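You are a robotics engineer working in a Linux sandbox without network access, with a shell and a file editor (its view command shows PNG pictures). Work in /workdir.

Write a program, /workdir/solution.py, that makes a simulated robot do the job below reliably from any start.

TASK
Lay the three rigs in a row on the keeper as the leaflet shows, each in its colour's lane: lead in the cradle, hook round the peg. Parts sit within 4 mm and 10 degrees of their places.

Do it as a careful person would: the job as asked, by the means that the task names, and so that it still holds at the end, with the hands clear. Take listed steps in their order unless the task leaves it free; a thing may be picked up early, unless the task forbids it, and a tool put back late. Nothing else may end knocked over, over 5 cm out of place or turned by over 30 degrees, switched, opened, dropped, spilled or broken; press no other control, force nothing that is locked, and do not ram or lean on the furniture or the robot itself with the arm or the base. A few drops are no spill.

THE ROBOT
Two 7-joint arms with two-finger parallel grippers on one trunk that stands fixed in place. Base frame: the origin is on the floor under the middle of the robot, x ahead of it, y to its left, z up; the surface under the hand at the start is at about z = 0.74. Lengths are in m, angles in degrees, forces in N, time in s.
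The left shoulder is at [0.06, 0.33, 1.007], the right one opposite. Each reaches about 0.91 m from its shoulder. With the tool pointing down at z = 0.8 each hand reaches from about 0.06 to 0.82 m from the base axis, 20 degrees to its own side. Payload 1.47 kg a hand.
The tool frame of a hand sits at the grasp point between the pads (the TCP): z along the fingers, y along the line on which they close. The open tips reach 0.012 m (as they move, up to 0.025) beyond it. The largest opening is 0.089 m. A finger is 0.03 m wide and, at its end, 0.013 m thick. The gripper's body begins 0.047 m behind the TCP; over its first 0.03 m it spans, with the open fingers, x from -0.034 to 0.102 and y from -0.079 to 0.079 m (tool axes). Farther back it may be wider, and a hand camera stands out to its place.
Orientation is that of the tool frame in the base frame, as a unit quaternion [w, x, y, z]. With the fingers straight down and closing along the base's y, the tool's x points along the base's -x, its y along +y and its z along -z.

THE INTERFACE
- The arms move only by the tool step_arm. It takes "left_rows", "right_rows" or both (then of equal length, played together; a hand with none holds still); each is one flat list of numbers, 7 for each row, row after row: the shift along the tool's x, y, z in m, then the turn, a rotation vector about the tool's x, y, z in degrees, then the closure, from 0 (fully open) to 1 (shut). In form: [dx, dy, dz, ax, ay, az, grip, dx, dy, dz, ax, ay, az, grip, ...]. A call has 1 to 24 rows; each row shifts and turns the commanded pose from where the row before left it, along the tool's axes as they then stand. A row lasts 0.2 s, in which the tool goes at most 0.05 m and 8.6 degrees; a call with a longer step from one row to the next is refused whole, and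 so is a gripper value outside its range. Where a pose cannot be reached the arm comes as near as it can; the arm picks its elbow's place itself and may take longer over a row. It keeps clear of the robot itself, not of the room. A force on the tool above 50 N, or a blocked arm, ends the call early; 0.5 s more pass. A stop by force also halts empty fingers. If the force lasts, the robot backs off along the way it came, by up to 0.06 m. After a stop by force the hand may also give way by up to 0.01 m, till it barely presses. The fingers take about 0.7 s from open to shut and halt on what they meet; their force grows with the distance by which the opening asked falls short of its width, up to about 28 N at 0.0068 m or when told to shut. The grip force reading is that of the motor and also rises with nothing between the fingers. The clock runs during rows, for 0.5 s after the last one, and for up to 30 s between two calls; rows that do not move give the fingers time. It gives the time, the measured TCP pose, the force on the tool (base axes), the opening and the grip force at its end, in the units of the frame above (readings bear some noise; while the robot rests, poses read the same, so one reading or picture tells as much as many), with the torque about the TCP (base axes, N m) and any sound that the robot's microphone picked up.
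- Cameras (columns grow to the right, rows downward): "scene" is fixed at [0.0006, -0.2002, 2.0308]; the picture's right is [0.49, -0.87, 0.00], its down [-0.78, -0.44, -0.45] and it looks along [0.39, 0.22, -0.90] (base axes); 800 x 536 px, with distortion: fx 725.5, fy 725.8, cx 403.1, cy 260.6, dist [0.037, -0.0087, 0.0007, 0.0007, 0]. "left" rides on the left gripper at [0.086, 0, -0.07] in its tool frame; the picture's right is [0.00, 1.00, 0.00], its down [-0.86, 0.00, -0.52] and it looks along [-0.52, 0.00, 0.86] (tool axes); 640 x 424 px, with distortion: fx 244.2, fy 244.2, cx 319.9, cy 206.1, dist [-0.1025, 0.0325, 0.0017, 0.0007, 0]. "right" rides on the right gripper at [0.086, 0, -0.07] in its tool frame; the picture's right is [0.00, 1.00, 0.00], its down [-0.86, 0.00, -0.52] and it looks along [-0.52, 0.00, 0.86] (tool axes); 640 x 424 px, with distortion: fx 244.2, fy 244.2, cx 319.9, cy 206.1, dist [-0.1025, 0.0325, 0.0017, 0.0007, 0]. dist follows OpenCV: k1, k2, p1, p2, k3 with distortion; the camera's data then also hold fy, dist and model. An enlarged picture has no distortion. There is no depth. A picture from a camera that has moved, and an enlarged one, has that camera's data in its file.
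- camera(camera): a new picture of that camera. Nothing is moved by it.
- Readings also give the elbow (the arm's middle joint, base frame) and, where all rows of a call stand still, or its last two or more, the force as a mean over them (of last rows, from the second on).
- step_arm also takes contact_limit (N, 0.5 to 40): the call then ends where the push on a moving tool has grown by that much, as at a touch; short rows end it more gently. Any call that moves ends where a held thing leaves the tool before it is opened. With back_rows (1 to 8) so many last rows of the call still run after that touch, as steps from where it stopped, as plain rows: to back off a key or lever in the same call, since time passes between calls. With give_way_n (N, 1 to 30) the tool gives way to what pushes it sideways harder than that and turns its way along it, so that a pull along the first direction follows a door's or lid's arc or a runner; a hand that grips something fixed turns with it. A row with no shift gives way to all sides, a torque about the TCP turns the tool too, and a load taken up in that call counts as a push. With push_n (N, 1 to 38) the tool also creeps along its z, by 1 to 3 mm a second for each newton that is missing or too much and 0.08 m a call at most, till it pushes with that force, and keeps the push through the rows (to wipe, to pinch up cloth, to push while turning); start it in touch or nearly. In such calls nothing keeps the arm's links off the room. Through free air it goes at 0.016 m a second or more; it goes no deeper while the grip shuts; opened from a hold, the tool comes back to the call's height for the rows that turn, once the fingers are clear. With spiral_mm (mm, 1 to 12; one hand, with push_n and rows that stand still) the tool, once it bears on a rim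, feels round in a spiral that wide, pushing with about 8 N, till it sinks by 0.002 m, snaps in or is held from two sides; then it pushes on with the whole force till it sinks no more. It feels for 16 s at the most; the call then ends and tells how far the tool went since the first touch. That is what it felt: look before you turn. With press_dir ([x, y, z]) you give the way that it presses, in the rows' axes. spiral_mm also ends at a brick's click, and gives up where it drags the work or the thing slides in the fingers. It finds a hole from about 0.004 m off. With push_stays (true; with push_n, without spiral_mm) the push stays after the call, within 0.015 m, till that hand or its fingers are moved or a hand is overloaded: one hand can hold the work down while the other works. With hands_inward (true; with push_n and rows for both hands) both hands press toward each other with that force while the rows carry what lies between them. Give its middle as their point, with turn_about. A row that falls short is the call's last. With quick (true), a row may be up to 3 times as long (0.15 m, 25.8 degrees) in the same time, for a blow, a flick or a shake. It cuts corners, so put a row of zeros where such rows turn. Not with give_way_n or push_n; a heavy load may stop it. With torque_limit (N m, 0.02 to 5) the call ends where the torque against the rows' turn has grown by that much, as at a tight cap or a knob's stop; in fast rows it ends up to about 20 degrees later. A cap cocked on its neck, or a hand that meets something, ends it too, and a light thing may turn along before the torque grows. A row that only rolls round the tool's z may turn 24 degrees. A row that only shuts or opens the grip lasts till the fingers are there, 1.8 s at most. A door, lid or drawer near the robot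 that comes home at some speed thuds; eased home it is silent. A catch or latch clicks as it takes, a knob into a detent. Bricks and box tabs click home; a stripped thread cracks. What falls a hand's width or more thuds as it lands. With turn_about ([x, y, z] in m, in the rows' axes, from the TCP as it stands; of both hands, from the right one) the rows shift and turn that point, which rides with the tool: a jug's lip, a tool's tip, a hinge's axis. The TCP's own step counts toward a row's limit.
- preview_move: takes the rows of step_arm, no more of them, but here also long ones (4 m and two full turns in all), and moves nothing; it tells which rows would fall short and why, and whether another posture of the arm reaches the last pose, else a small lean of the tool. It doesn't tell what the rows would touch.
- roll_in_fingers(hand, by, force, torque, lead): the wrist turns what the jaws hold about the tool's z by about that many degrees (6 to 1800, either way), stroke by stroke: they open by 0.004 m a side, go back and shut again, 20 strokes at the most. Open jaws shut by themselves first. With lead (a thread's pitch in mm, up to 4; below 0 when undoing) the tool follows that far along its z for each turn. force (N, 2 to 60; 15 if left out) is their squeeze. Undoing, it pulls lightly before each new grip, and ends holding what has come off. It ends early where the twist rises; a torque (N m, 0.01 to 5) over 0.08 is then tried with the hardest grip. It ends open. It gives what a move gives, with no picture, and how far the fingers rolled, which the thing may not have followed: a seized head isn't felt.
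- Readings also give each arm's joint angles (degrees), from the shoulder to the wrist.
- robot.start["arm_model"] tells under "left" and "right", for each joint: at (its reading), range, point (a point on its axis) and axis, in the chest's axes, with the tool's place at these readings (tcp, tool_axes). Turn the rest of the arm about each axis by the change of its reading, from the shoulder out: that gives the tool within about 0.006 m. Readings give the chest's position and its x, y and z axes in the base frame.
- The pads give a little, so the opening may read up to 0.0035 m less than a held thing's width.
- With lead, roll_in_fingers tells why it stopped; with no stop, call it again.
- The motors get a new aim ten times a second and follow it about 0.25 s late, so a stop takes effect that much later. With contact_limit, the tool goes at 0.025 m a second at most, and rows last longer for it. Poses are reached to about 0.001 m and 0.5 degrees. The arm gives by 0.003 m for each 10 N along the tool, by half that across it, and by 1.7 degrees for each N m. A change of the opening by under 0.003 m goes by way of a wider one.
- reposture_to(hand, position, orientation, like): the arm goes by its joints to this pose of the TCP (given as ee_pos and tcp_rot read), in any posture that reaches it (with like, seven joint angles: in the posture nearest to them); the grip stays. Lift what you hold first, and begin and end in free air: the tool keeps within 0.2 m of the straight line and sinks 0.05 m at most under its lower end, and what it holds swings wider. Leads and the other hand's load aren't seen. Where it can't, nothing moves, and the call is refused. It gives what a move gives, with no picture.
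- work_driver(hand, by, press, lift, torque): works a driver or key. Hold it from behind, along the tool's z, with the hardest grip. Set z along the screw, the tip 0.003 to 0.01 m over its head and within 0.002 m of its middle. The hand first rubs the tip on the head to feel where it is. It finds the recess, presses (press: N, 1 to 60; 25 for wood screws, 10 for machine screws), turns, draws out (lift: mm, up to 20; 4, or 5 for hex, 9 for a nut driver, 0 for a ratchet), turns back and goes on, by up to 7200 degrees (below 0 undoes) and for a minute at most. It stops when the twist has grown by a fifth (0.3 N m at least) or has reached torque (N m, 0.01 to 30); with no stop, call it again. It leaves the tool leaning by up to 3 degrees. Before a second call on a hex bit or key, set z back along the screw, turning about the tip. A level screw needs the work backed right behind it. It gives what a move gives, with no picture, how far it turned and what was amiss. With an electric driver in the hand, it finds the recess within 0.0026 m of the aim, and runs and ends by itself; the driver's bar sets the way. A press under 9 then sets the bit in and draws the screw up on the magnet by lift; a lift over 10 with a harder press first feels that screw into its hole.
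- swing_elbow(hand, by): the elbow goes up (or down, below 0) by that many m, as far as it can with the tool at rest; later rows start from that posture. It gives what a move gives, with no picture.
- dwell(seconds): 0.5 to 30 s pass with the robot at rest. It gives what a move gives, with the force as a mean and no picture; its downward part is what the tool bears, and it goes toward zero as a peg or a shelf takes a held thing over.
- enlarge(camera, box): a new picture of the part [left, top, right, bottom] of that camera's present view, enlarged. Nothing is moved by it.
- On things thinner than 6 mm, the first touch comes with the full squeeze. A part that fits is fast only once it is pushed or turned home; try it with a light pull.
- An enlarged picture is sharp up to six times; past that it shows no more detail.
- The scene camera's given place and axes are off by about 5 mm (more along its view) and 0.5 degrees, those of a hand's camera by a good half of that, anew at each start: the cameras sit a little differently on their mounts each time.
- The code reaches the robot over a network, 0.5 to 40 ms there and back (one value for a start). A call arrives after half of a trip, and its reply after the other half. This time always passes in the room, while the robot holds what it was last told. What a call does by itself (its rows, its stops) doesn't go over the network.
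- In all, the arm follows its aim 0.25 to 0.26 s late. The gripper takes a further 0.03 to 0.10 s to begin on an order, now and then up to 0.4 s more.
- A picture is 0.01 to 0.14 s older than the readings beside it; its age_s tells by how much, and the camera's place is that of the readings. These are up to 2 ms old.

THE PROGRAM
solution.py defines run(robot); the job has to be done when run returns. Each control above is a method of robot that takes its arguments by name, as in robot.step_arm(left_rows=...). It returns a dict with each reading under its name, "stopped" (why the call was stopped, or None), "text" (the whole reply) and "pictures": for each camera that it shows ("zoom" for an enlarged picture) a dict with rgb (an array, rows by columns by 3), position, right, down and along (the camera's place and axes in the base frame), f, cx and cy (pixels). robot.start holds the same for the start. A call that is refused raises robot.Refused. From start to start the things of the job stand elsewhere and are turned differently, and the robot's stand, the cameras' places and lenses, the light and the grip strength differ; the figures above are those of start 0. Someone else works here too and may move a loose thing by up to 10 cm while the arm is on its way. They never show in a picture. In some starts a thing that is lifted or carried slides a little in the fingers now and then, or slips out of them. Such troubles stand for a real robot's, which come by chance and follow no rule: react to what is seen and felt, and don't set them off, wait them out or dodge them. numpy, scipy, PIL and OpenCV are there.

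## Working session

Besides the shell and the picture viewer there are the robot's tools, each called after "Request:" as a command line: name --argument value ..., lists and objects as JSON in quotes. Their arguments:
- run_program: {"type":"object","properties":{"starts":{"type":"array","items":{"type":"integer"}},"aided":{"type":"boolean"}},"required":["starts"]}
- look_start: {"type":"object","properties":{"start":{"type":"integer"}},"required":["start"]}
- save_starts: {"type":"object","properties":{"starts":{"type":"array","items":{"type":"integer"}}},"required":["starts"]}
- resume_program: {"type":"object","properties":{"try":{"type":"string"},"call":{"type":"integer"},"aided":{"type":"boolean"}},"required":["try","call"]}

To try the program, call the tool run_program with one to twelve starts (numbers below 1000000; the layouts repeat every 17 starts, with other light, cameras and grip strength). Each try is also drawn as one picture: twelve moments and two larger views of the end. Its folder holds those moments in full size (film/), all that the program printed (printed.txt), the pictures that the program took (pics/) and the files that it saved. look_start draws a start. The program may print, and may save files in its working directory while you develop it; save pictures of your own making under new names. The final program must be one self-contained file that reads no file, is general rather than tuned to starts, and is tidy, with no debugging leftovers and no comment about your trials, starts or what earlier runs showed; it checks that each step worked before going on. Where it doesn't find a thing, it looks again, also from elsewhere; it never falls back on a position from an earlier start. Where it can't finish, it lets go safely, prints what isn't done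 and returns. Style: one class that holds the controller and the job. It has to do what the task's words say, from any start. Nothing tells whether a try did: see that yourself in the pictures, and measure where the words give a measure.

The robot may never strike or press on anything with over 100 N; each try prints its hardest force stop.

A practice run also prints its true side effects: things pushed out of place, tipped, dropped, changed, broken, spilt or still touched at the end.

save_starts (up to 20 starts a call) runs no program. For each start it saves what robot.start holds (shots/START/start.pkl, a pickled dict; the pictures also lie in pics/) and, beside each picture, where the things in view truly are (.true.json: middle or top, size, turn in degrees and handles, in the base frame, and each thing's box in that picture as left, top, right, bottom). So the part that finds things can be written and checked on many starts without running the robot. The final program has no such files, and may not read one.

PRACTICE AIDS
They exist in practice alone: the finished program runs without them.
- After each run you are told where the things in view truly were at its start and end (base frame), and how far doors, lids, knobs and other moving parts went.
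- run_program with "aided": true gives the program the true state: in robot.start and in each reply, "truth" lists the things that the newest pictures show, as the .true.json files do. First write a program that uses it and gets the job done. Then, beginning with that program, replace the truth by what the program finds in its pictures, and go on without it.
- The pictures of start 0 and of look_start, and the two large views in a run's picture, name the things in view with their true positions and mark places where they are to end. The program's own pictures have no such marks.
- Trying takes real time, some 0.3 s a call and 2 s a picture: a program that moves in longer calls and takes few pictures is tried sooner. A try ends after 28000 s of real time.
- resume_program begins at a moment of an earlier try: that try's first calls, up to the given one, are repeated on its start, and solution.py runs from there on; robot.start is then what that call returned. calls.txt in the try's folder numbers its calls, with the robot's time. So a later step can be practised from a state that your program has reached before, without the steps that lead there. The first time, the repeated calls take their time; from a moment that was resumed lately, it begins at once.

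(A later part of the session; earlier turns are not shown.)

View /tmp/m.png

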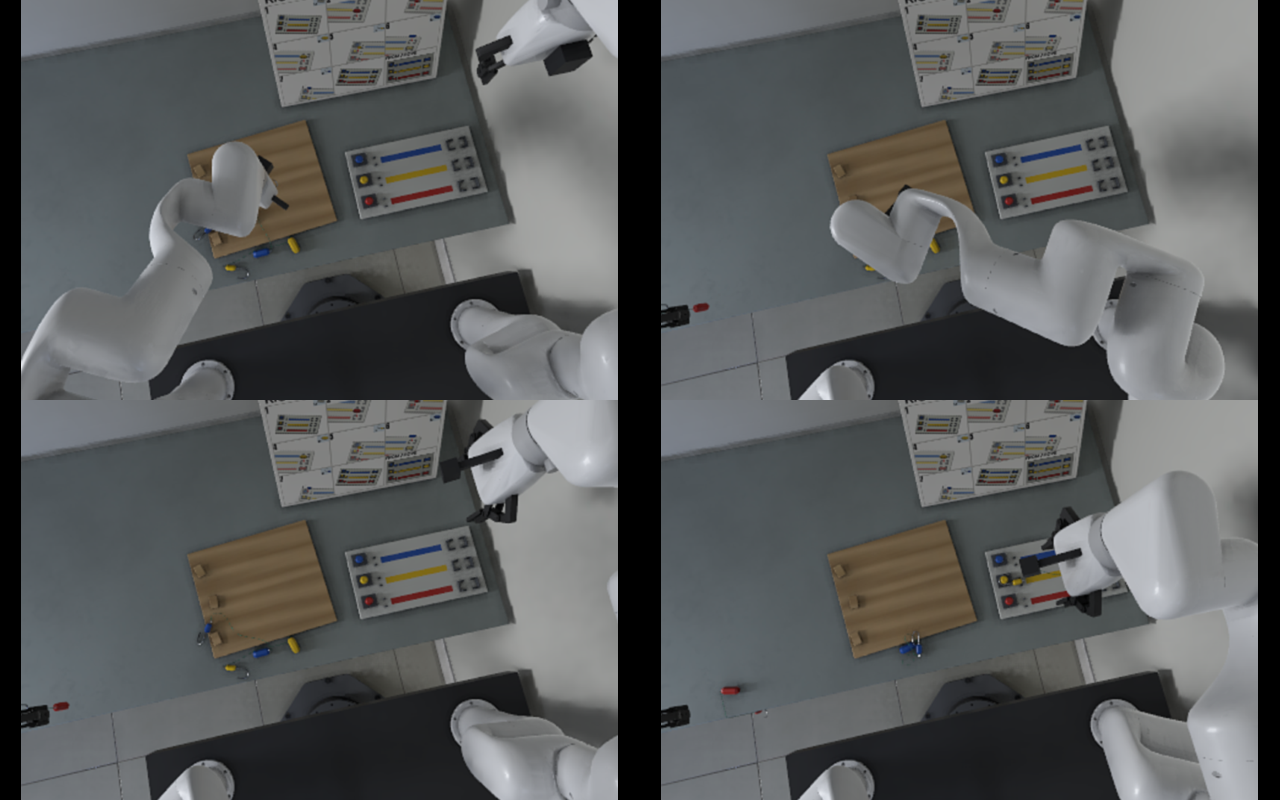

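```bash
cd /workdir; ls runs | tail -15; cat dev/p2_job.py
```

```text
034_start109
034_start110
034_start111
035_start112
035_start113
035_start114
035_start115
035_start116
035_start117
035_start119
035_start123
035_start125
035_start126
035_start127
035_start140


# ---------------------------------------------------------------- the robot and the job

FLIP = np.diag([1.0, -1.0, -1.0])       # between a hand's frame and its tool frame
TIP = 0.025                             # finger tips beyond the TCP
WRIST = np.array([0, 0, TIP + 0.247])   # in the hand's frame
CAMERA = np.array([0.086, 0, TIP + 0.07])  # in the hand's frame
FULL_OPENING = 0.089
ROW_TIME, MAX_ROWS = 0.2, 24
UP = np.array([0, 0, 1.0, 0, 0, 0])
SIDE = {"left": -1, "right": 1}
STRETCH = (0.172, 0.638)                # least and most from shoulder to wrist
ELBOW_HOUSING = 0.10                    # from the elbow joint, along its axis
WRIST_GAP = 0.089                       # least distance from the wrist's middle to the wall
CAMERA_REACH = 0.115                    # from the hand's axis
CAMERA_GAP = 0.015                      # least distance from the camera to the wall
WALL_GAP = 0.21                         # from the keeper's middle, past the cradles
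LEAFLET_GAP = 0.27                      # from the keeper's middle, past the blue lane
EDGE_GAP = 0.14                         # from the keeper's middle, as near to the table's edge as is safe

OTHER = {"hook": "lead", "lead": "hook"}
DIAMETER = {"hook": 0.014, "lead": 0.018}
RADIUS = {"hook": 0.007, "lead": 0.008}                 # height of a lying part's axis
WIDTH = {"hook": (0.010, 0.017), "lead": (0.013, 0.022)}  # openings that mean it is held
EYE = {"hook": np.array([-0.020, 0, 0]), "lead": np.array([0.025, 0, 0])}
HANG = {"hook": 0.252, "lead": 0.273}   # how far the rest of the rig hangs below the held part's eye
TOPPLE = {"hook": [(0.11, 0.19), (0.235, 0.125)], "lead": [(0.05, 0.255), (0.12, 0.19)]}  # that eye's run, height
TRAIL = {"hook": np.array([-0.085, 0, 0.085]), "lead": np.array([0, 0, 0.08])}  # where it is laid down from
SEAT = {"hook": np.array([0, 0.104, 0.007, 90, 0, 0]), "lead": np.array([0, -0.119, 0.008, 90, 0, 0])}
POST_TOP = {"hook": 0.010, "lead": 0.012}
BEND = np.array([0.032, -0.012, 0])     # middle of the hook's bend
TETHER = 0.195                          # greatest distance between the eyes that leaves the braid slack
TABLE = -0.012                          # in the keeper's frame
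LANDING = {"lead": np.array([0.16, -0.095, TABLE]), "hook": np.array([0.16, 0.11, TABLE])}
STAGE = {"lead": np.array([0.15, -0.06, TABLE + 0.008, 90, 0, 0]),
         "hook": np.array([0.156, 0.112, TABLE + 0.007, 85, 0, 0])}
NEAR_STAGE = {"red": np.array([0.026, 0.03, 0.007, 80, 0, 0]),      # for a hook, within the tether
              "yellow": np.array([0.028, 0.03, 0.007, 80, 0, 0]),
              "blue": np.array([0.14, 0.085, TABLE + 0.007, 65, 0, 0])}
MOST_TOPPLES = 12                       # for one lead, to bring its eye upright
MOST_NUDGES = 4                         # for a part that does not lie true in its place
MOST_STEPS = 40                         # for one rig


class RigJob:
    """Controls the arms and does the job."""

    def __init__(self, robot):
        self.robot = robot
        self.state = robot.start
        self.model = robot.start["arm_model"]
        self.chest = np.array(robot.start["chest position"])
        self.closure = {hand: 0.0 for hand in SIDE}
        self.mount = {}
        self.keeper = None
        self.wall = self.shoulder("right")[1] - 0.16
        self.leaflet = np.inf
        self.views = []
        self.fouled = False     # whether braid crosses the part that was examined last
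        self.misses = self.nudges = 0
        self.topples = dict.fromkeys(LANES, 0)
        self.at = {colour: {} for colour in LANES}
        self.seated = {colour: set() for colour in LANES}

    # ------------------------------------------------------------ arm geometry

    def pose(self, hand):
        w, x, y, z = self.state[hand + "_tcp_rot"]
        rotation = Rotation.from_quat([x, y, z, w]).as_matrix() @ FLIP
        tips = np.array(self.state[hand + "_ee_pos"]) - TIP * rotation[:, 2]
        return pose_of(tips, rotation)

    def shoulder(self, hand):
        return self.chest + self.model[hand]["point"][0]

    def wrist(self, hand, pose):
        """The wrist's place as seen from the shoulder."""
        return place(pose, WRIST) - self.shoulder(hand)

    def heading(self, hand, pose):
        x, y, _ = self.wrist(hand, pose)
        return np.degrees(np.arctan2(y, x))

    def stretch(self, hand, pose):
        x, y, z = self.wrist(hand, pose)
        return np.hypot(np.hypot(x, y) - 0.076, z)

    def unwound(self, hand, pose, limit=166):
        """The pose with its yaw counted, and kept, within the range of the last joint."""
        heading = self.heading(hand, pose)
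        return np.r_[pose[:3], heading + np.clip(wrap(pose[3] - heading), -limit, limit), pose[4:]]

    def leaned(self, hand, pose):
        """The pose with the hand leaning as far as the wall and the reach need, and the lean for the reach."""
        too_near = np.clip(self.wall + WRIST_GAP - place(pose, WRIST)[1], 0, 0.1)
        upright = Rotation.from_rotvec([-too_near / WRIST[2], 0, 0])
        heading = np.radians(self.heading(hand, pose))
        axis = np.array([np.sin(heading), -np.cos(heading), 0]) * np.sign(self.stretch(hand, pose) - STRETCH[0])
        for lean in range(0, 41):
            turn = Rotation.from_rotvec(lean * axis, degrees=True) * upright
            result = pose_of(pose[:3], turn.as_matrix() @ axes(pose))
            if STRETCH[0] <= self.stretch(hand, result) <= STRETCH[1]:
                break
        return result, lean

    def posture(self, hand, pose, swivel):
        """Joint angles for a pose with the third joint at swivel, and the elbow housing's place."""
        model = self.model[hand]
        points, joint_axes = np.array(model["point"]) + self.chest, unit(np.array(model["axis"]))
        tool = self.chest + model["tcp"] + np.r_[np.zeros((1, 3)), 0.1 * np.array(model["tool_axes"])]
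        goal = place(pose, [0, 0, TIP] + np.r_[np.zeros((1, 3)), 0.1 * FLIP])

        def moved(marks, free, joints):
            change = np.insert(free, 2, swivel) - model["at"]
            turns = Rotation.from_rotvec(joint_axes * change[:, None], degrees=True).as_matrix()
            for joint in reversed(range(joints)):
                marks = points[joint] + (marks - points[joint]) @ turns[joint].T
            return marks

        heading = self.heading(hand, pose)
        guess = [SIDE[hand] * heading - swivel, 10, 110, 0, 60, SIDE[hand] * wrap(heading - pose[3])]
        free = least_squares(lambda free: (moved(tool, free, 7) - goal).ravel(), guess, x_scale=50, max_nfev=40).x
        return np.insert(free, 2, swivel), moved(points[3] - ELBOW_HOUSING * joint_axes[3], free, 3)

    def swivel(self, hand):
        return self.state[hand + "_joint angles"][2]

    def crowding(self, hand, poses, swivel):
        """How far the elbow comes into a wide margin before the wall, at these poses."""
        if hand == "left":
            return 0.0
        return max(0.0, self.wall + 0.11 - min(self.posture(hand, pose, swivel)[1][1] for pose in poses))

    def swivel_for(self, hand, poses):
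        """The third joint's angle that keeps the elbow off the wall at these poses."""
        return min((0, 15, -15, 30), key=lambda swivel: self.crowding(hand, poses, swivel) + 3e-5 * swivel ** 2)

    def next_swivel(self, hand, poses):
        """The same, as far as one move may change it without bulging much."""
        return np.clip(self.swivel_for(hand, poses), self.swivel(hand) - 24, self.swivel(hand) + 24)

    def must_swivel(self, hand, poses):
        now = self.crowding(hand, poses, self.swivel(hand))
        return abs(self.swivel(hand)) > 45 or (
            now > 0.05 and now > self.crowding(hand, poses, self.swivel_for(hand, poses)) + 0.005)

    def camera_is_clear(self, pose):
        """Whether the camera of a low hand at this pose stays off the wall and the leaflet."""
        x, y, _ = place(np.r_[pose[:4], 0, 0], [CAMERA_REACH, 0, 0])
        return y > self.wall + CAMERA_GAP and x < max(self.leaflet, pose[0] + 0.04)

    def sweep(self, hand, yaw):
        """The yaws that the hand passes as it turns to this one."""
        pose = self.pose(hand)
        return np.linspace(self.unwound(hand, pose, 180)[3], self.unwound(hand, np.r_[pose[:3], yaw, pose[4:]])[3], 19)

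    def turning_line(self, hand, yaw):
        """The least y of the hand at which its camera stays off the wall all through that turn."""
        return self.wall + CAMERA_GAP - CAMERA_REACH * np.sin(np.radians(self.sweep(hand, yaw))).min()

    # ------------------------------------------------------------ motion

    def travel(self, hand, target, swivel):
        """Go through free air by the joints, which also sets the elbow's lean.

        Such a way bulges, so it is taken in short legs near the wall.
        """
        start, end = self.unwound(hand, self.pose(hand), 180), self.unwound(hand, self.leaned(hand, target)[0])
        by_wall = min(place(pose, WRIST)[1] for pose in (start, end)) < self.wall + 0.2
        legs = 1 + by_wall * int(np.linalg.norm(end[:3] - start[:3]) / 0.14)
        return (all(self.reposture(hand, pose, self.next_swivel(hand, [pose]))
                    for pose in np.linspace(start, end, legs + 1)[1:-1]) and self.reposture(hand, end, swivel))

    def reposture(self, hand, target, swivel):
        target = self.unwound(hand, self.leaned(hand, target)[0])
        joints, _ = self.posture(hand, target, swivel)
        x, y, z, w = Rotation.from_matrix(axes(target) @ FLIP).as_quat().tolist()
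        try:
            self.state = self.robot.reposture_to(hand=hand, position=place(target, [0, 0, TIP]).tolist(),
                                                 orientation=[w, x, y, z], like=joints.tolist())
        except self.robot.Refused:
            return self.glide(hand, target)
        return not self.state["stopped"]

    def mind_elbow(self, hand, target):
        """Lean the elbow away from the wall, with the hand at rest, if the way to this pose needs it."""
        poses = [self.pose(hand), target]
        for _ in range(3):
            if self.must_swivel(hand, poses):
                self.travel(hand, poses[0], self.next_swivel(hand, poses))

    def turn_to(self, hand, yaw):
        """Turn the hand by its last joint alone, far enough from the wall for its camera to pass."""
        if np.ptp(self.sweep(hand, yaw)) > 35:
            pose = self.pose(hand)
            if pose[1] < self.turning_line(hand, yaw):
                pose[1] = self.turning_line(hand, yaw)
                self.glide(hand, pose, speed=0.08)
            self.travel(hand, np.r_[pose[:3], yaw, pose[4:]], self.swivel(hand))

    def glide(self, hand, target, speed=0.2, ease=2, pivot=(0, 0, 0), **options):
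        """Move the hand's pivot point in a straight line; speed builds up twice over ease rows.

        Returns False if the move was stopped.
        """
        start, end = self.unwound(hand, self.pose(hand), 180), self.unwound(hand, target)
        start, end = (np.r_[place(pose, pivot), pose[3:]] for pose in (start, end))
        change = end - start
        steps = max(1, np.linalg.norm(change[:3]) / (speed * ROW_TIME), np.linalg.norm(change[3:]) / 7.5)
        legs = int(np.ceil(steps / (MAX_ROWS - 2 * ease + 1)))
        profile = np.ones(int(np.ceil(steps / legs)))
        profile = np.convolve(np.convolve(profile, np.ones(ease)), np.ones(ease))
        for leg in range(legs):
            path = start + change * (leg + np.cumsum(profile)[:, None] / profile.sum()) / legs
            path[:, :3] -= axes(path) @ pivot
            if not self.follow(hand, path, **options):
                return False
        return True

    def follow(self, hand, path, **options):
        rows, last = [], self.pose(hand)
        for pose in path:
            tool = axes(last) @ FLIP
            shift = (place(pose, [0, 0, TIP]) - place(last, [0, 0, TIP])) @ tool
            turn = Rotation.from_matrix(tool.T @ axes(pose) @ FLIP).as_rotvec(degrees=True)
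            rows += [*shift.tolist(), *turn.tolist(), self.closure[hand]]
            last = pose
        self.state = self.robot.step_arm(**{hand + "_rows": rows}, **options)
        return not self.state["stopped"]

    def wait(self, hand, rows=2):
        self.state = self.robot.step_arm(**{hand + "_rows": [0, 0, 0, 0, 0, 0, self.closure[hand]] * rows})

    def set_opening(self, hand, opening):
        self.closure[hand] = float(np.clip(1 - opening / FULL_OPENING, 0, 1))
        self.wait(hand, 1)

    def rise(self, hand, height, **options):
        target = self.pose(hand) + height * UP
        return self.glide(hand, self.leaned(hand, target)[0], **options)

    def off_wall(self, hand, pose, gap):
        """The pose within reach, with hand and wrist at least this far from the wall."""
        too_near = self.wall + gap - min(pose[1], place(pose, WRIST)[1])
        return self.leaned(hand, pose + [0, max(too_near, 0), 0, 0, 0, 0])[0]

    def approach(self, hand, target):
        """Go to a pose above the work without passing low over anything on the way."""
        target = self.off_wall(hand, target, 0.092)
        start, end = self.unwound(hand, self.pose(hand), 180), self.unwound(hand, target)
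        ahead = [target, target - 0.05 * UP]
        if (np.linalg.norm(end[:2] - start[:2]) < 0.12 and abs(end[3] - start[3]) < 35
                and not self.must_swivel(hand, ahead)):
            if start[2] < end[2] - 0.02:
                self.rise(hand, end[2] - start[2])
            return self.glide(hand, target)
        # A way by the joints is curved, so it begins and ends well off the table and the wall.
        out, back = (self.off_wall(hand, pose + max(PART_LEVEL + 0.13 - pose[2], 0) * UP, 0.125)
                     for pose in (start, end))
        if np.linalg.norm(out[:3] - start[:3]) > 0.01:
            self.mind_elbow(hand, out)
            self.glide(hand, out)
        return (self.travel(hand, back, self.swivel_for(hand, ahead))
                and (np.allclose(back[:3], end[:3]) or self.glide(hand, target)))

    def lower(self, hand, target, speed=0.012):
        """Go gently to a pose, or until a touch; returns how far above it the hand stays."""
        for _ in range(2):
            touched = not self.glide(hand, target, speed=speed, ease=1, contact_limit=2.5)
            if touched or np.linalg.norm(self.pose(hand)[:3] - target[:3]) < 0.0008:
                break
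        return self.pose(hand)[2] - target[2]

    def holds(self, hand, kind):
        narrowest, widest = WIDTH[kind]
        return self.closure[hand] == 1 and narrowest < self.state[hand + "_width"] < widest

    def park(self, hand):
        """Take a hand out of the other one's way."""
< truncated lines 297-655 >
...g and the held part's pose for laying a rig out by the keeper.

        A lead keeps its spin as it hangs, so it lies with its eye upright if it falls along the plane
        in which that eye stood when it was lifted.
        """
        heading = -90
        if kind == "hook":
            heading = np.clip(105 + wrap(2 * (hanging[3] + hanging[5] - self.keeper[3] - 105)) / 2, 70, 150)
        way = axes(np.array([0, 0, 0, self.keeper[3] + heading, 0, 0]))[:, 0]
        # A hook held back to front hangs its rig beyond the hand, which needs room by the wall.
        landing = LANDING[OTHER[kind]] + [0, 0.04 * (kind == "hook" and held[3] != 0), 0]
        return place(self.keeper, landing) - 0.03 * way, way, self.stage_of(colour, kind)

    def fetch(self, colour, kind, aside=False):
        """Bring a rig by one part to the keeper, or aside, where the left hand leaves it for the right."""
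        hand = self.hand_for(self.at[colour][kind])
        self.use(hand)
        rough, pose = self.at[colour][kind], self.examine(hand, colour, kind)
        if pose is None or self.misses > 2:
            self.misses += 1
            if self.misses > 1:
                self.tease(hand, colour, rough)
            return False
        held, way_out = self.pick(hand, colour, kind, pose, 0.005)
        if held is None:
            return False
        if way_out is not None:
            # Held by its top only, it is moved away from what kept a finger up.
            self.seated[colour] = set()
            spot = pose[:3] + 0.024 * way_out
            if spot[0] < self.keeper[0] - EDGE_GAP:
                spot = pose[:3] + [0.06, 0, 0.009]
            self.shift(hand, colour, kind, held, np.r_[spot, pose[3], 0, 0])
            return False
        aside, hanging = aside or hand == "left", self.at[colour].get(OTHER[kind], pose)
        landing, way, spot = (self.free_layout(hand, kind) if aside
                              else self.keeper_layout(colour, kind, held, hanging))
        carried = self.hoist(hand, colour, kind, held, spot[3] - held[3] if aside else self.keeper[3] + 90, landing)
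        if carried and not aside:
            self.follow_keeper(self.look(hand, self.keeper[:3], 0.19))
            landing, way, spot = self.keeper_layout(colour, kind, held, hanging)
        if carried and self.land(hand, colour, kind, held, landing, way):
            return self.lay_down(hand, colour, kind, held, spot)
        return self.abandon(hand, kind)

    def seat_lead(self, colour):
        """Take the lead of a rig that lies by the keeper and lay it in its cradle.

        One that lies with its eye askew is put back, turned so that toppling it anew rights it.
        Where the braid lies over the hook, the rig is first lifted by the lead, which takes it off.
        """
        self.use("right")
        if self.examine("right", colour, "hook") is None:
            return False
        if self.fouled:
            del self.at[colour]["lead"]
            self.survey(colour)
            if "lead" in self.at[colour]:
                self.fetch(colour, "lead")
            return False
        pose = self.examine("right", colour, "lead")
        held, way_out = (None, None) if pose is None else self.pick("right", colour, "lead", pose, 0.004)
        if held is None:
            return False
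        self.rise("right", 0.04, speed=0.06)
        seat, spot, askew = self.seat_of(colour, "lead"), self.stage_of(colour, "lead"), 0
        ready = way_out is None and held[3] == 0 and self.holds("right", "lead")
        if ready and self.topples[colour] < MOST_TOPPLES:
            askew = self.eye_roll(compose(self.pose("right"), self.in_hand("right", colour, "lead", held)))
        if ready and not askew:
            # Brought in from the front, the lead keeps the braid off the cradles.
            self.lift_and_turn("right", seat[3])
            way_in = place(seat, EYE["lead"] + [[0.03, 0, 0.045], [0, 0, 0.04]])
            if self.move_eye("right", "lead", held, seat[3], [(point, 0.08, 2) for point in way_in]):
                line = self.tether(colour)
                self.at[colour]["hook"][:2] -= unit(line)[:2] * max(np.linalg.norm(line) - TETHER, 0)
                return self.set_in(colour, "lead", held)
        spot += [0, -0.025 * bool(askew), 0, 10 - askew, 0, 0]
        self.shift("right", colour, "lead", held, spot)
        if askew and "lead" in self.at[colour]:
            # The next topple is aimed past the eye's plane, by turns more and less.
            self.at[colour]["lead"][5] = askew * (1.5, 1.25)[self.topples[colour] % 2]
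        return bool(askew)

    def seat_hook(self, colour):
        """Take the hook of a rig whose lead is seated and lay it round its peg."""
        self.use("right")
        pose = self.examine("right", colour, "hook")
        if pose is None:
            return False
        if self.fouled:
            return self.fetch(colour, "hook")
        spot, upright = self.stage_of(colour, "hook"), abs(wrap(pose[5] - RESTING_ROLL)) < 22
        has_room = np.linalg.norm(pose[:3] - spot[:3]) < 0.035 or (
            local(self.keeper, pose[:3])[0] > 0.13 and np.linalg.norm(self.tether(colour)) < TETHER + 0.009)
        if 120 < pose[5] % 360 < 325 and has_room:
            self.at[colour]["hook"] = self.roll_over("right", pose)
            return False
        held, way_out = self.pick("right", colour, "hook", pose, 0.002)
        if held is None:
            return False
        # On an arc round the lead the braid is lifted off any post that it lies behind.
        seat = self.seat_of(colour, "hook")
        arc = place(self.keeper, [[LANES[colour], y, z] for y, z in ((0.015, 0.14), (0.068, 0.095), (0.084, 0.04))])
        self.rise("right", 0.03, speed=0.06)
        self.move_eye("right", "hook", held, self.pose("right")[3], [(arc[0], 0.12, 2)])
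        if upright and way_out is None and held[3] == 0:
            self.turn_to("right", seat[3])
            if self.move_eye("right", "hook", held, seat[3], [(point, 0.025, 1) for point in arc], contact_limit=2.5):
                return self.set_in(colour, "hook", held) and self.check(colour, "lead")
            self.move_eye("right", "hook", held, seat[3], [(arc[0], 0.06, 2)])
        self.lay_down("right", colour, "hook", held, spot)
        return False

    def set_in(self, colour, kind, held):
        """Set the part that the right hand holds near its place into it, and check the result."""
        seat = self.seat_of(colour, kind)

        def hand_pose():
            """With the tips on the posts; a hook's bend dips over the peg."""
            hand = np.r_[seat[:3], seat[3] - held[3], 0, 0]
            point, goal = np.zeros(3), seat[:3]
            if kind == "hook":
                hand[4:] = np.clip(6 - held[4], -5, 12), np.clip(2 - held[5], -8, 8)
                point, goal = BEND, place(seat, BEND)
            hand[:2] += (goal - place(compose(hand, held), point))[:2]
            hand[2] = self.keeper[2] + POST_TOP[kind]
            return hand

        self.at[colour].pop(kind, None)
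        self.mind_elbow("right", hand_pose())
        self.glide("right", hand_pose() + 0.018 * UP, speed=0.06)
        caught, self.nudges = True, 0
        if self.holds("right", kind):
            held = self.in_hand("right", colour, kind, held)
            self.glide("right", hand_pose() + 0.014 * UP, speed=0.05)
            caught = self.lower("right", hand_pose() - 0.001 * UP, speed=0.008) > 0.003
        self.release("right", kind)
        if self.check(colour, kind) and (caught or kind == "lead" and abs(self.at[colour][kind][5]) > 5):
            return self.nudge(colour, kind)
        return kind in self.seated[colour]

    def nearly_seated(self, colour, kind):
        off = relative(self.seat_of(colour, kind), self.at[colour][kind])
        return (np.abs(off) < [0.03 if kind == "lead" else 0.012, 0.007, 0.012, 25, 30, 45]).all()

    def nudge(self, colour, kind):
        """Press home a part that has caught on the rim of its place; a lead may roll onto another face."""
        self.use("right")
        pose, seat = self.at[colour][kind], self.seat_of(colour, kind)
        self.approach("right", np.r_[pose[:3], seat[3:]] + 0.05 * UP)
        top = [0, 0, RADIUS[kind]]
        self.rub("right", kind, pose, (place(seat, top) - place(pose, top)) * [1, 1, 0], seat[3])
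        self.nudges += 1
        if self.check(colour, kind) and self.seated[colour] == {"lead"} and self.topples[colour] < MOST_TOPPLES:
            self.approach("right", seat + 0.025 * UP)
            self.at[colour]["lead"][5] = self.eye_roll(self.at[colour]["lead"])
            if self.at[colour]["lead"][5]:
                self.seated[colour] = set()
        return kind in self.seated[colour]

    def check(self, colour, kind):
        """Measure whether a part sits in its place; a doubt is settled by looks from elsewhere."""
        self.seated[colour].discard(kind)
        self.at[colour].pop(kind, None)
        for back, asides in ((0.03, (-0.03, 0.03)), (0.015, (0.045, 0)), (0.045, (-0.045, 0.01))):
            seat, views = self.seat_of(colour, kind), []
            for aside in asides:
                self.approach("right", compose(seat, np.array([back * np.sign(EYE[kind][0]), aside, 0.06, 0, 0, 0])))
                views.append(self.look("right", place(seat, BEND / 2 * (kind == "hook")), 0.045))
            fit, sure = measure_part(views, colour, kind, seat, favour=0.15)
            if fit is not None:
                self.at[colour][kind] = fit.pose
            off = relative(seat, fit.pose) if sure else np.full(6, np.inf)
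            # The dark gap between peg and wire makes a seated hook look rolled.
            if np.linalg.norm(off[:3]) < 0.0035 and np.linalg.norm(off[3:5]) < 8 and abs(off[5]) < (
                    18 if kind == "hook" else 8):
                self.seated[colour].add(kind)
                self.nudges = 0
                return True
            if not self.follow_keeper(self.look_down("right", self.keeper[:3], 0.12, (0, 0.11, 0.21), 90, -3)):
                self.find_keeper()
        return False

    def loose(self, colour):
        """The parts of a rig that have been found and are not seated."""
        return [kind for kind in ("hook", "lead") if kind in self.at[colour] and kind not in self.seated[colour]]

    def handle(self, colour, failures):
        """The part to lift a rig by: the hook, or in turns the lead when that keeps failing."""
        loose = self.loose(colour)
        return loose[-1 if failures % 6 > 3 else 0]

    def laid_out(self, colour):
        """Whether a rig lies spread out by the keeper, so that its lead can go straight to the cradle."""
        hook, lead = self.at[colour]["hook"], self.at[colour]["lead"]
        near = np.linalg.norm(self.tether(colour)) < TETHER
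        staged = np.linalg.norm(hook[:3] - self.stage_of(colour, "hook")[:3]) < 0.05
        return (near or staged) and np.linalg.norm(hook[:3] - lead[:3]) > 0.11 and (np.abs(lead[4:]) < [25, 45]).all()

    def step(self, colour, failures):
        """Take the next step that a rig needs; returns whether it brought the rig further."""
        kind = "hook" if "lead" in self.seated[colour] else "lead"
        caught = kind in self.at[colour] and self.nearly_seated(colour, kind)
        if caught and self.nudges < MOST_NUDGES:
            return self.nudge(colour, kind)
        if kind == "hook" and failures < 8:
            return self.seat_hook(colour)
        if len(self.loose(colour)) == 2 and not caught and failures < 3 and self.laid_out(colour):
            return self.seat_lead(colour)
        return self.fetch(colour, self.handle(colour, failures))

    def draw_back(self, colour):
        """Take a lead off any braid that it lies across, by moving it its length toward its eye."""
        hand = self.hand_for(self.at[colour]["lead"])
        self.use(hand)
        pose = self.examine(hand, colour, "lead")
        if pose is not None and self.fouled:
            held, _ = self.pick(hand, colour, "lead", pose, 0.004)
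            if held is not None:
                self.shift(hand, colour, "lead", held, np.r_[place(pose, [0.045, 0, 0]), pose[3], 0, 0])

    def uncover(self, colour):
        """Lay aside any rig whose hook lies on this one's braid and would be caught up by it."""
        self.at[colour] = {}
        self.survey(colour)
        if len(self.at[colour]) < 2:
            return
        ends = np.array([place(self.at[colour]["hook"], EYE["hook"]), self.at[colour]["lead"][:3]])
        view = self.look_down("right", ends.mean(0), 0.17, (0, -0.03, 0.40))
        braid, views = trace_braid(view, ends), self.views + [view]
        for other in (each for each in LANES if each != colour and not self.seated[each]):
            self.at[other] = match_parts(views, other, {})
            if "hook" not in self.at[other] or not meets_braid(view, braid, self.at[other]["hook"]):
                continue
            self.at[colour] = {}
            if "lead" in self.at[other]:
                self.draw_back(other)
            for failures in range(8):
                if len(self.at[other]) < 2:
                    self.survey(other)
                if not self.loose(other) or self.fetch(other, self.handle(other, failures), aside=True):
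                    break

    def lay(self, colour):
        """Work on a rig until its lead and then its hook are seated, or it is not to be found."""
        if not self.seated[colour]:
            self.uncover(colour)
        failures = fruitless = 0
        for _ in range(MOST_STEPS):
            if len(self.seated[colour]) == 2 or fruitless == 3:
                break
            if len(self.at[colour]) < 2:
                self.survey(colour)
            if self.loose(colour):
                failures = 0 if self.step(colour, failures) else failures + 1
            else:
                fruitless += 1

    def work(self):
        self.park("left")
        self.find_keeper()
        for _ in range(3):
            for colour in LANES:
                self.lay(colour)
            if all([self.check(colour, kind) for colour in LANES for kind in ("lead", "hook")]):
                break

    def run(self):
        """Do the job, with a fresh beginning after a fault, and leave the hands empty and clear."""
        for _ in range(2):
            try:
                self.work()
                break
            except Exception as error:
                print(f"Interrupted: {error!r}")
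                for hand, kind in product(SIDE, BODY):
                    if self.holds(hand, kind):
                        self.abandon(hand, kind)
        for hand in SIDE:
            self.park(hand)
        for colour, kind in product(LANES, ("lead", "hook")):
            if kind not in self.seated[colour]:
                print(f"Not done: the {colour} {kind} is not in its place.")


def run(robot):
    RigJob(robot).run()
```

```bash
cd /workdir; cat dev/p3_debug.py; cat dev/lg.sh; cat dev/all.sh; cat dev/sm.py; ls runs/035_112
```

```text
# ================= development only =================
import functools, pickle, time as _time, traceback
np.set_printoptions(precision=4, suppress=True, linewidth=200)
CAP = 2400
_log = open("log.txt", "w"); _job = None; _depth = [0]; _truth = {}; _n = [0]
def _p(*a): print(f"{_job.state['clock']:6.1f}", " " * _depth[0], *a, file=_log, flush=True)
def _f(x):
    if isinstance(x, np.ndarray) and x.shape == (6,): return "[%.4f %.4f %.4f %.1f %.1f %.1f]" % tuple(x)
    if isinstance(x, SimpleNamespace) and hasattr(x, "misfit"): return f"{_f(x.pose)} m{x.misfit*1000:.2f} w{x.wire:.2f}" + (f" e{x.eye:.2f}" if hasattr(x, "eye") else "")
    if isinstance(x, tuple): return " ".join(_f(y) for y in x)
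    if isinstance(x, (str, float, int, bool, type(None))): return str(x)
    if isinstance(x, np.ndarray) and x.size in (2, 3): return str(x)
    return "."
def _tr(colour, kind):
    t = _truth.get(colour + (" beaded hook" if kind == "hook" else " lead weight"))
    if not t: return ""
    a = np.radians(t["yaw"]); c = np.array(t["centre"])
    if kind == "hook": c = c + 0.0122 * np.array([np.cos(a), np.sin(a), 0]) - 0.0092 * np.array([-np.sin(a), np.cos(a), 0]) * np.cos(np.radians(t["tilt"]))
    return f"TRUE {c.round(4)} {wrap(t['yaw'] + 180):.0f} t{t['tilt']}"
def _wrap(name):
    fn = getattr(RigJob, name)
    def w(self, *a, **k):
        _p(name, *[_f(x) for x in a]); _depth[0] += 1
        try: r = fn(self, *a, **k)
        finally: _depth[0] -= 1
        _p(" ->", _f(r) if name != "survey" else {k: _f(v) for k, v in self.at[a[0]].items()}); return r
    setattr(RigJob, name, w)
for _m in "draw_back tease drag feel calibrate survey examine in_hand pick put_down hoist land fetch seat_hook set_in check shift rub nudge roll_over seat_lead abandon follow_keeper".split():
    if hasattr(RigJob, _m): _wrap(_m)
_look = RigJob.look
def _look2(self, hand, point, half):
    if self.state['clock'] > CAP: raise TimeoutError
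    v = _look(self, hand, point, half); _n[0] += 1; v.n = _n[0]
    t = _rep[0].get("truth") or []; t = t["things"] if isinstance(t, dict) else t
    _truth.update({x["name"]: x for x in t})
    pickle.dump((_rep[0]["pictures"]["zoom"], self.mount.get(hand), self.keeper, t, self.pose(hand)), open(f"v{v.n:03d}.pkl", "wb"))
    return v
RigJob.look = _look2
_fit = fit_part
def fit_part(views, colour, kind, pose, *a):
    r = _fit(views, colour, kind, pose, *a)
    if depth(views[0], pose[:3]) < 0.3:
        _p("fit", [v.n for v in views], colour, kind, _f(r), _tr(colour, kind))
        for v in views:
            im = v.rgb[..., ::-1].copy()
            cv2.polylines(im, [cv2.convexHull(np.clip(project(v, place(r.pose, BODY[kind])), -5000, 5000).round().astype(np.int32))], True, (255, 0, 255), 1)
            for u in np.clip(project(v, place(r.pose, WIRE)), -5000, 5000) if kind == "hook" else []: cv2.circle(im, tuple(int(x) for x in u.round()), 2, (0, 255, 0), -1)
            cv2.imwrite(f"v{v.n:03d}.jpg", im)
    return r
_fk = fit_keeper
def fit_keeper(views, *a):
    r = _fk(views, *a); _p("keeper", views[-1].n, _f(r[1]), (r[0][:3] * 1000).round(1), np.degrees(r[0][3:]).round(2), f"{r[2]*1000:.2f}", _truth.get("rig keeper", {}).get("centre")); return r
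for _m in ("follow", "reposture"):
    def _mk(fn, name):
        def w(self, hand, path, *a, **k):
            r = fn(self, hand, path, *a, **k); end = np.atleast_2d(path)[-1]; d = self.pose(hand) - end
            q = self.state[hand + "_joint angles"]
            if self.state["stopped"] or (name == "follow" and np.linalg.norm(d[:3]) > 0.003) or abs(q[2]) > 50 or (hand == "right" and self.crowding(hand, [self.pose(hand)], q[2]) > 0.062):
                _p(name, hand, str(self.state["stopped"]).split(": ")[-1][:22], _f(self.pose(hand)), "off", (d[:3] * 1000).round(1), "F", self.state[hand + "_contact_force"], "w", self.state[hand + "_width"], "J3", q[2], "cr %.3f" % self.crowding(hand, [self.pose(hand)], q[2]))
            return r
        return w
    setattr(RigJob, _m, _mk(getattr(RigJob, _m), _m))
_rep = [None]
class _Spy:
    def __init__(s, r): s._r = r
    def __getattr__(s, n): return getattr(s._r, n)
    def enlarge(s, **k): _rep[0] = s._r.enlarge(**k); return _rep[0]
def run(robot):
    global _job
    _job = RigJob(_Spy(robot))
    try: TEST(_job) if "TEST" in globals() else _job.run()
    except Exception: _p(traceback.format_exc()); print("EXCEPTION")
    print("t", _job.state["clock"], "pics", _n[0], {c: sorted(s) for c, s in _job.seated.items()})
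_rr = ring_roll
def ring_roll(view, pose):
    r = _rr(view, pose); _p("RING", view.n, r, _tr(_col[0], "lead")); return r
_col = [None]; _lay = RigJob.lay
def _lay2(self, colour): _col[0] = colour; return _lay(self, colour)
RigJob.lay = _lay2
for _m in ("keeper_layout", "free_layout"):
    def _mk2(fn, name):
        def w(self, *a):
            r = fn(self, *a); _p("layout", name[:4], _f(a), "way %.0f" % np.degrees(np.arctan2(r[1][1], r[1][0])), r[0].round(3), _f(r[2])); return r
        return w
    setattr(RigJob, _m, _mk2(getattr(RigJob, _m), _m))
_ly = meets_braid
_ub = is_fouled
def is_fouled(view, kind, hook):
    r = _ub(view, kind, hook)
    if r: _p("FOUL" if kind == "hook" else "ACROSS", view.n)
    return r
def meets_braid(view, braid, hook):
    r = _ly(view, braid, hook); _p("ON", view.n, "hook" if r else "[]")
    im = view.rgb[..., ::-1].copy(); im[braid[:, 1], braid[:, 0]] = (255, 0, 255)
    for u in project(view, place(hook, WIRE)): cv2.circle(im, tuple(int(x) for x in u.round()), 1, (0, 255, 0), -1)
    cv2.imwrite(f"v{view.n:03d}.jpg", im); return r
#!/bin/sh
# usage: lg.sh run start from to
awk -v a=${3:-0} -v b=${4:-99999} '$1+0>=a && $1+0<=b' /workdir/runs/$1_start$2/log.txt | grep -v -E '^ *[0-9.]+ +(feel|examine|in_hand|put_down|survey|calibrate|follow_keeper|land|hoist) |-> (True|None)$|^ *[0-9.]+ +-> \[[^]]*\]$' | sed -E 's/ +/ /g; s/0\.([0-9]{3,4})/.\1/g; s/the force on the tool/touch/; s/follow right/fol/; s/^ *([0-9]+)\.[0-9] /\1 /; s/pick right (hook|lead) .*/pick \1/' | cut -c1-${W:-150}
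#!/bin/sh
for d in $(ls -d /workdir/runs/$1_start* | sed 's/.*_start//' | sort -n); do python3 /workdir/dev/sm.py $1 $d; done
# compact story of a run: python3 dev/sm.py 017 7 [from to]
import sys,re
L=open(f'/workdir/runs/{sys.argv[1]}_start{sys.argv[2]}/log.txt').read().split('\n')
a,b=(float(sys.argv[3]),float(sys.argv[4])) if len(sys.argv)>3 else (0,1e9)
out=[];stack=[];pic=''
for l in L:
    m=re.match(r' *([\d.]+) +(\S+) ?(.*)',l)
    if not m:
        if 'Error' in l: out.append(l.strip())
        continue
    t,w,r=float(m[1]),m[2],m[3]
    def o(s):
        if a<=t<=b: out.append(s)
    if w=='fit': pic=re.match(r'\[([^]]*)\]',r)[1].split(', ')[-1]; last=r; continue
    if w=='->':
        n,args=stack.pop()
        if n=='examine' and r=='None': o(f'EXAM-NONE(v{pic})')
        if n=='pick' and r.startswith('None'): o(f'MISS(v{pic})')
        elif n=='pick' and not r.endswith(' None'): o(f'SIDE(v{pic})')
        if n=='check':
            tr=last.split('TRUE')[-1].split() if 'TRUE' in last else []
            o(('ok' if r=='True' else f'BAD(v{pic})')+(f'[{tr[-2]} {tr[-1]}]' if tr else ''))
        if n in('hoist','land','follow_keeper') and r=='False': o(n.upper()+'-FAIL')
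        if n=='survey' and r.count('[')<2: o('ONLY('+','.join(re.findall("'(hook|lead)'",r))+')')
        continue
    if w in('follow','travel','reposture'):
        if 'held thing' in r: o('DROP' if 'DROP' in r else 'SLIP')
        elif 'None' not in r.split('[')[0] and 'the force on the tool' not in r: o('STOP:'+r.split('[')[0][6:].strip())
        elif 'None' in r.split('[')[0]:
            off=[abs(float(x)) for x in re.search(r'off \[([^]]*)\]',r)[1].split()]
            if max(off)>8: o(f'SHORT{max(off):.0f}')
        F=[abs(float(x)) for x in re.search(r'F \[([^]]*)\]',r)[1].split(',')]
        if max(F)>12: o(f'F{max(F):.0f}')
        continue
    if w=='RING': x=r.split(); o(f'ring{x[1]}'+(f'/{x[-1]}' if len(x)>2 else '')); continue
    if w=='layout':
        if r.startswith('free'): o('aside')
        continue
    if w=='ON':
        if '[]' not in r: o('ON:'+r.replace(' ',''))
        continue
    if w=='keeper': continue
    if w=='FOUL': o(f'FOUL(v{r})'); continue
    if w in 'draw_back tease drag feel calibrate survey examine in_hand pick put_down hoist land fetch seat_hook set_in check shift rub nudge roll_over seat_lead abandon follow_keeper'.split():
        stack.append((w,r))
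        if w in('fetch','seat_hook','seat_lead','survey','nudge'): x=r.split(); o(f'|{t:.0f} {w.replace("seat_","")}:{x[0][0]}'+(x[1][0] if len(x)>1 else ''))
        elif w in('draw_back','shift','roll_over','abandon','drag','tease') or (w=='rub' and stack[-2][0]=='pick'): o(w)
        elif w=='calibrate': o('cal-'+r)
        elif w=='hoist' and r.startswith('left'): o('LEFT')
print(sys.argv[2]+':',' '.join(out),f'END {t:.0f}')ls: cannot access 'runs/035_112': No such file or directory
```

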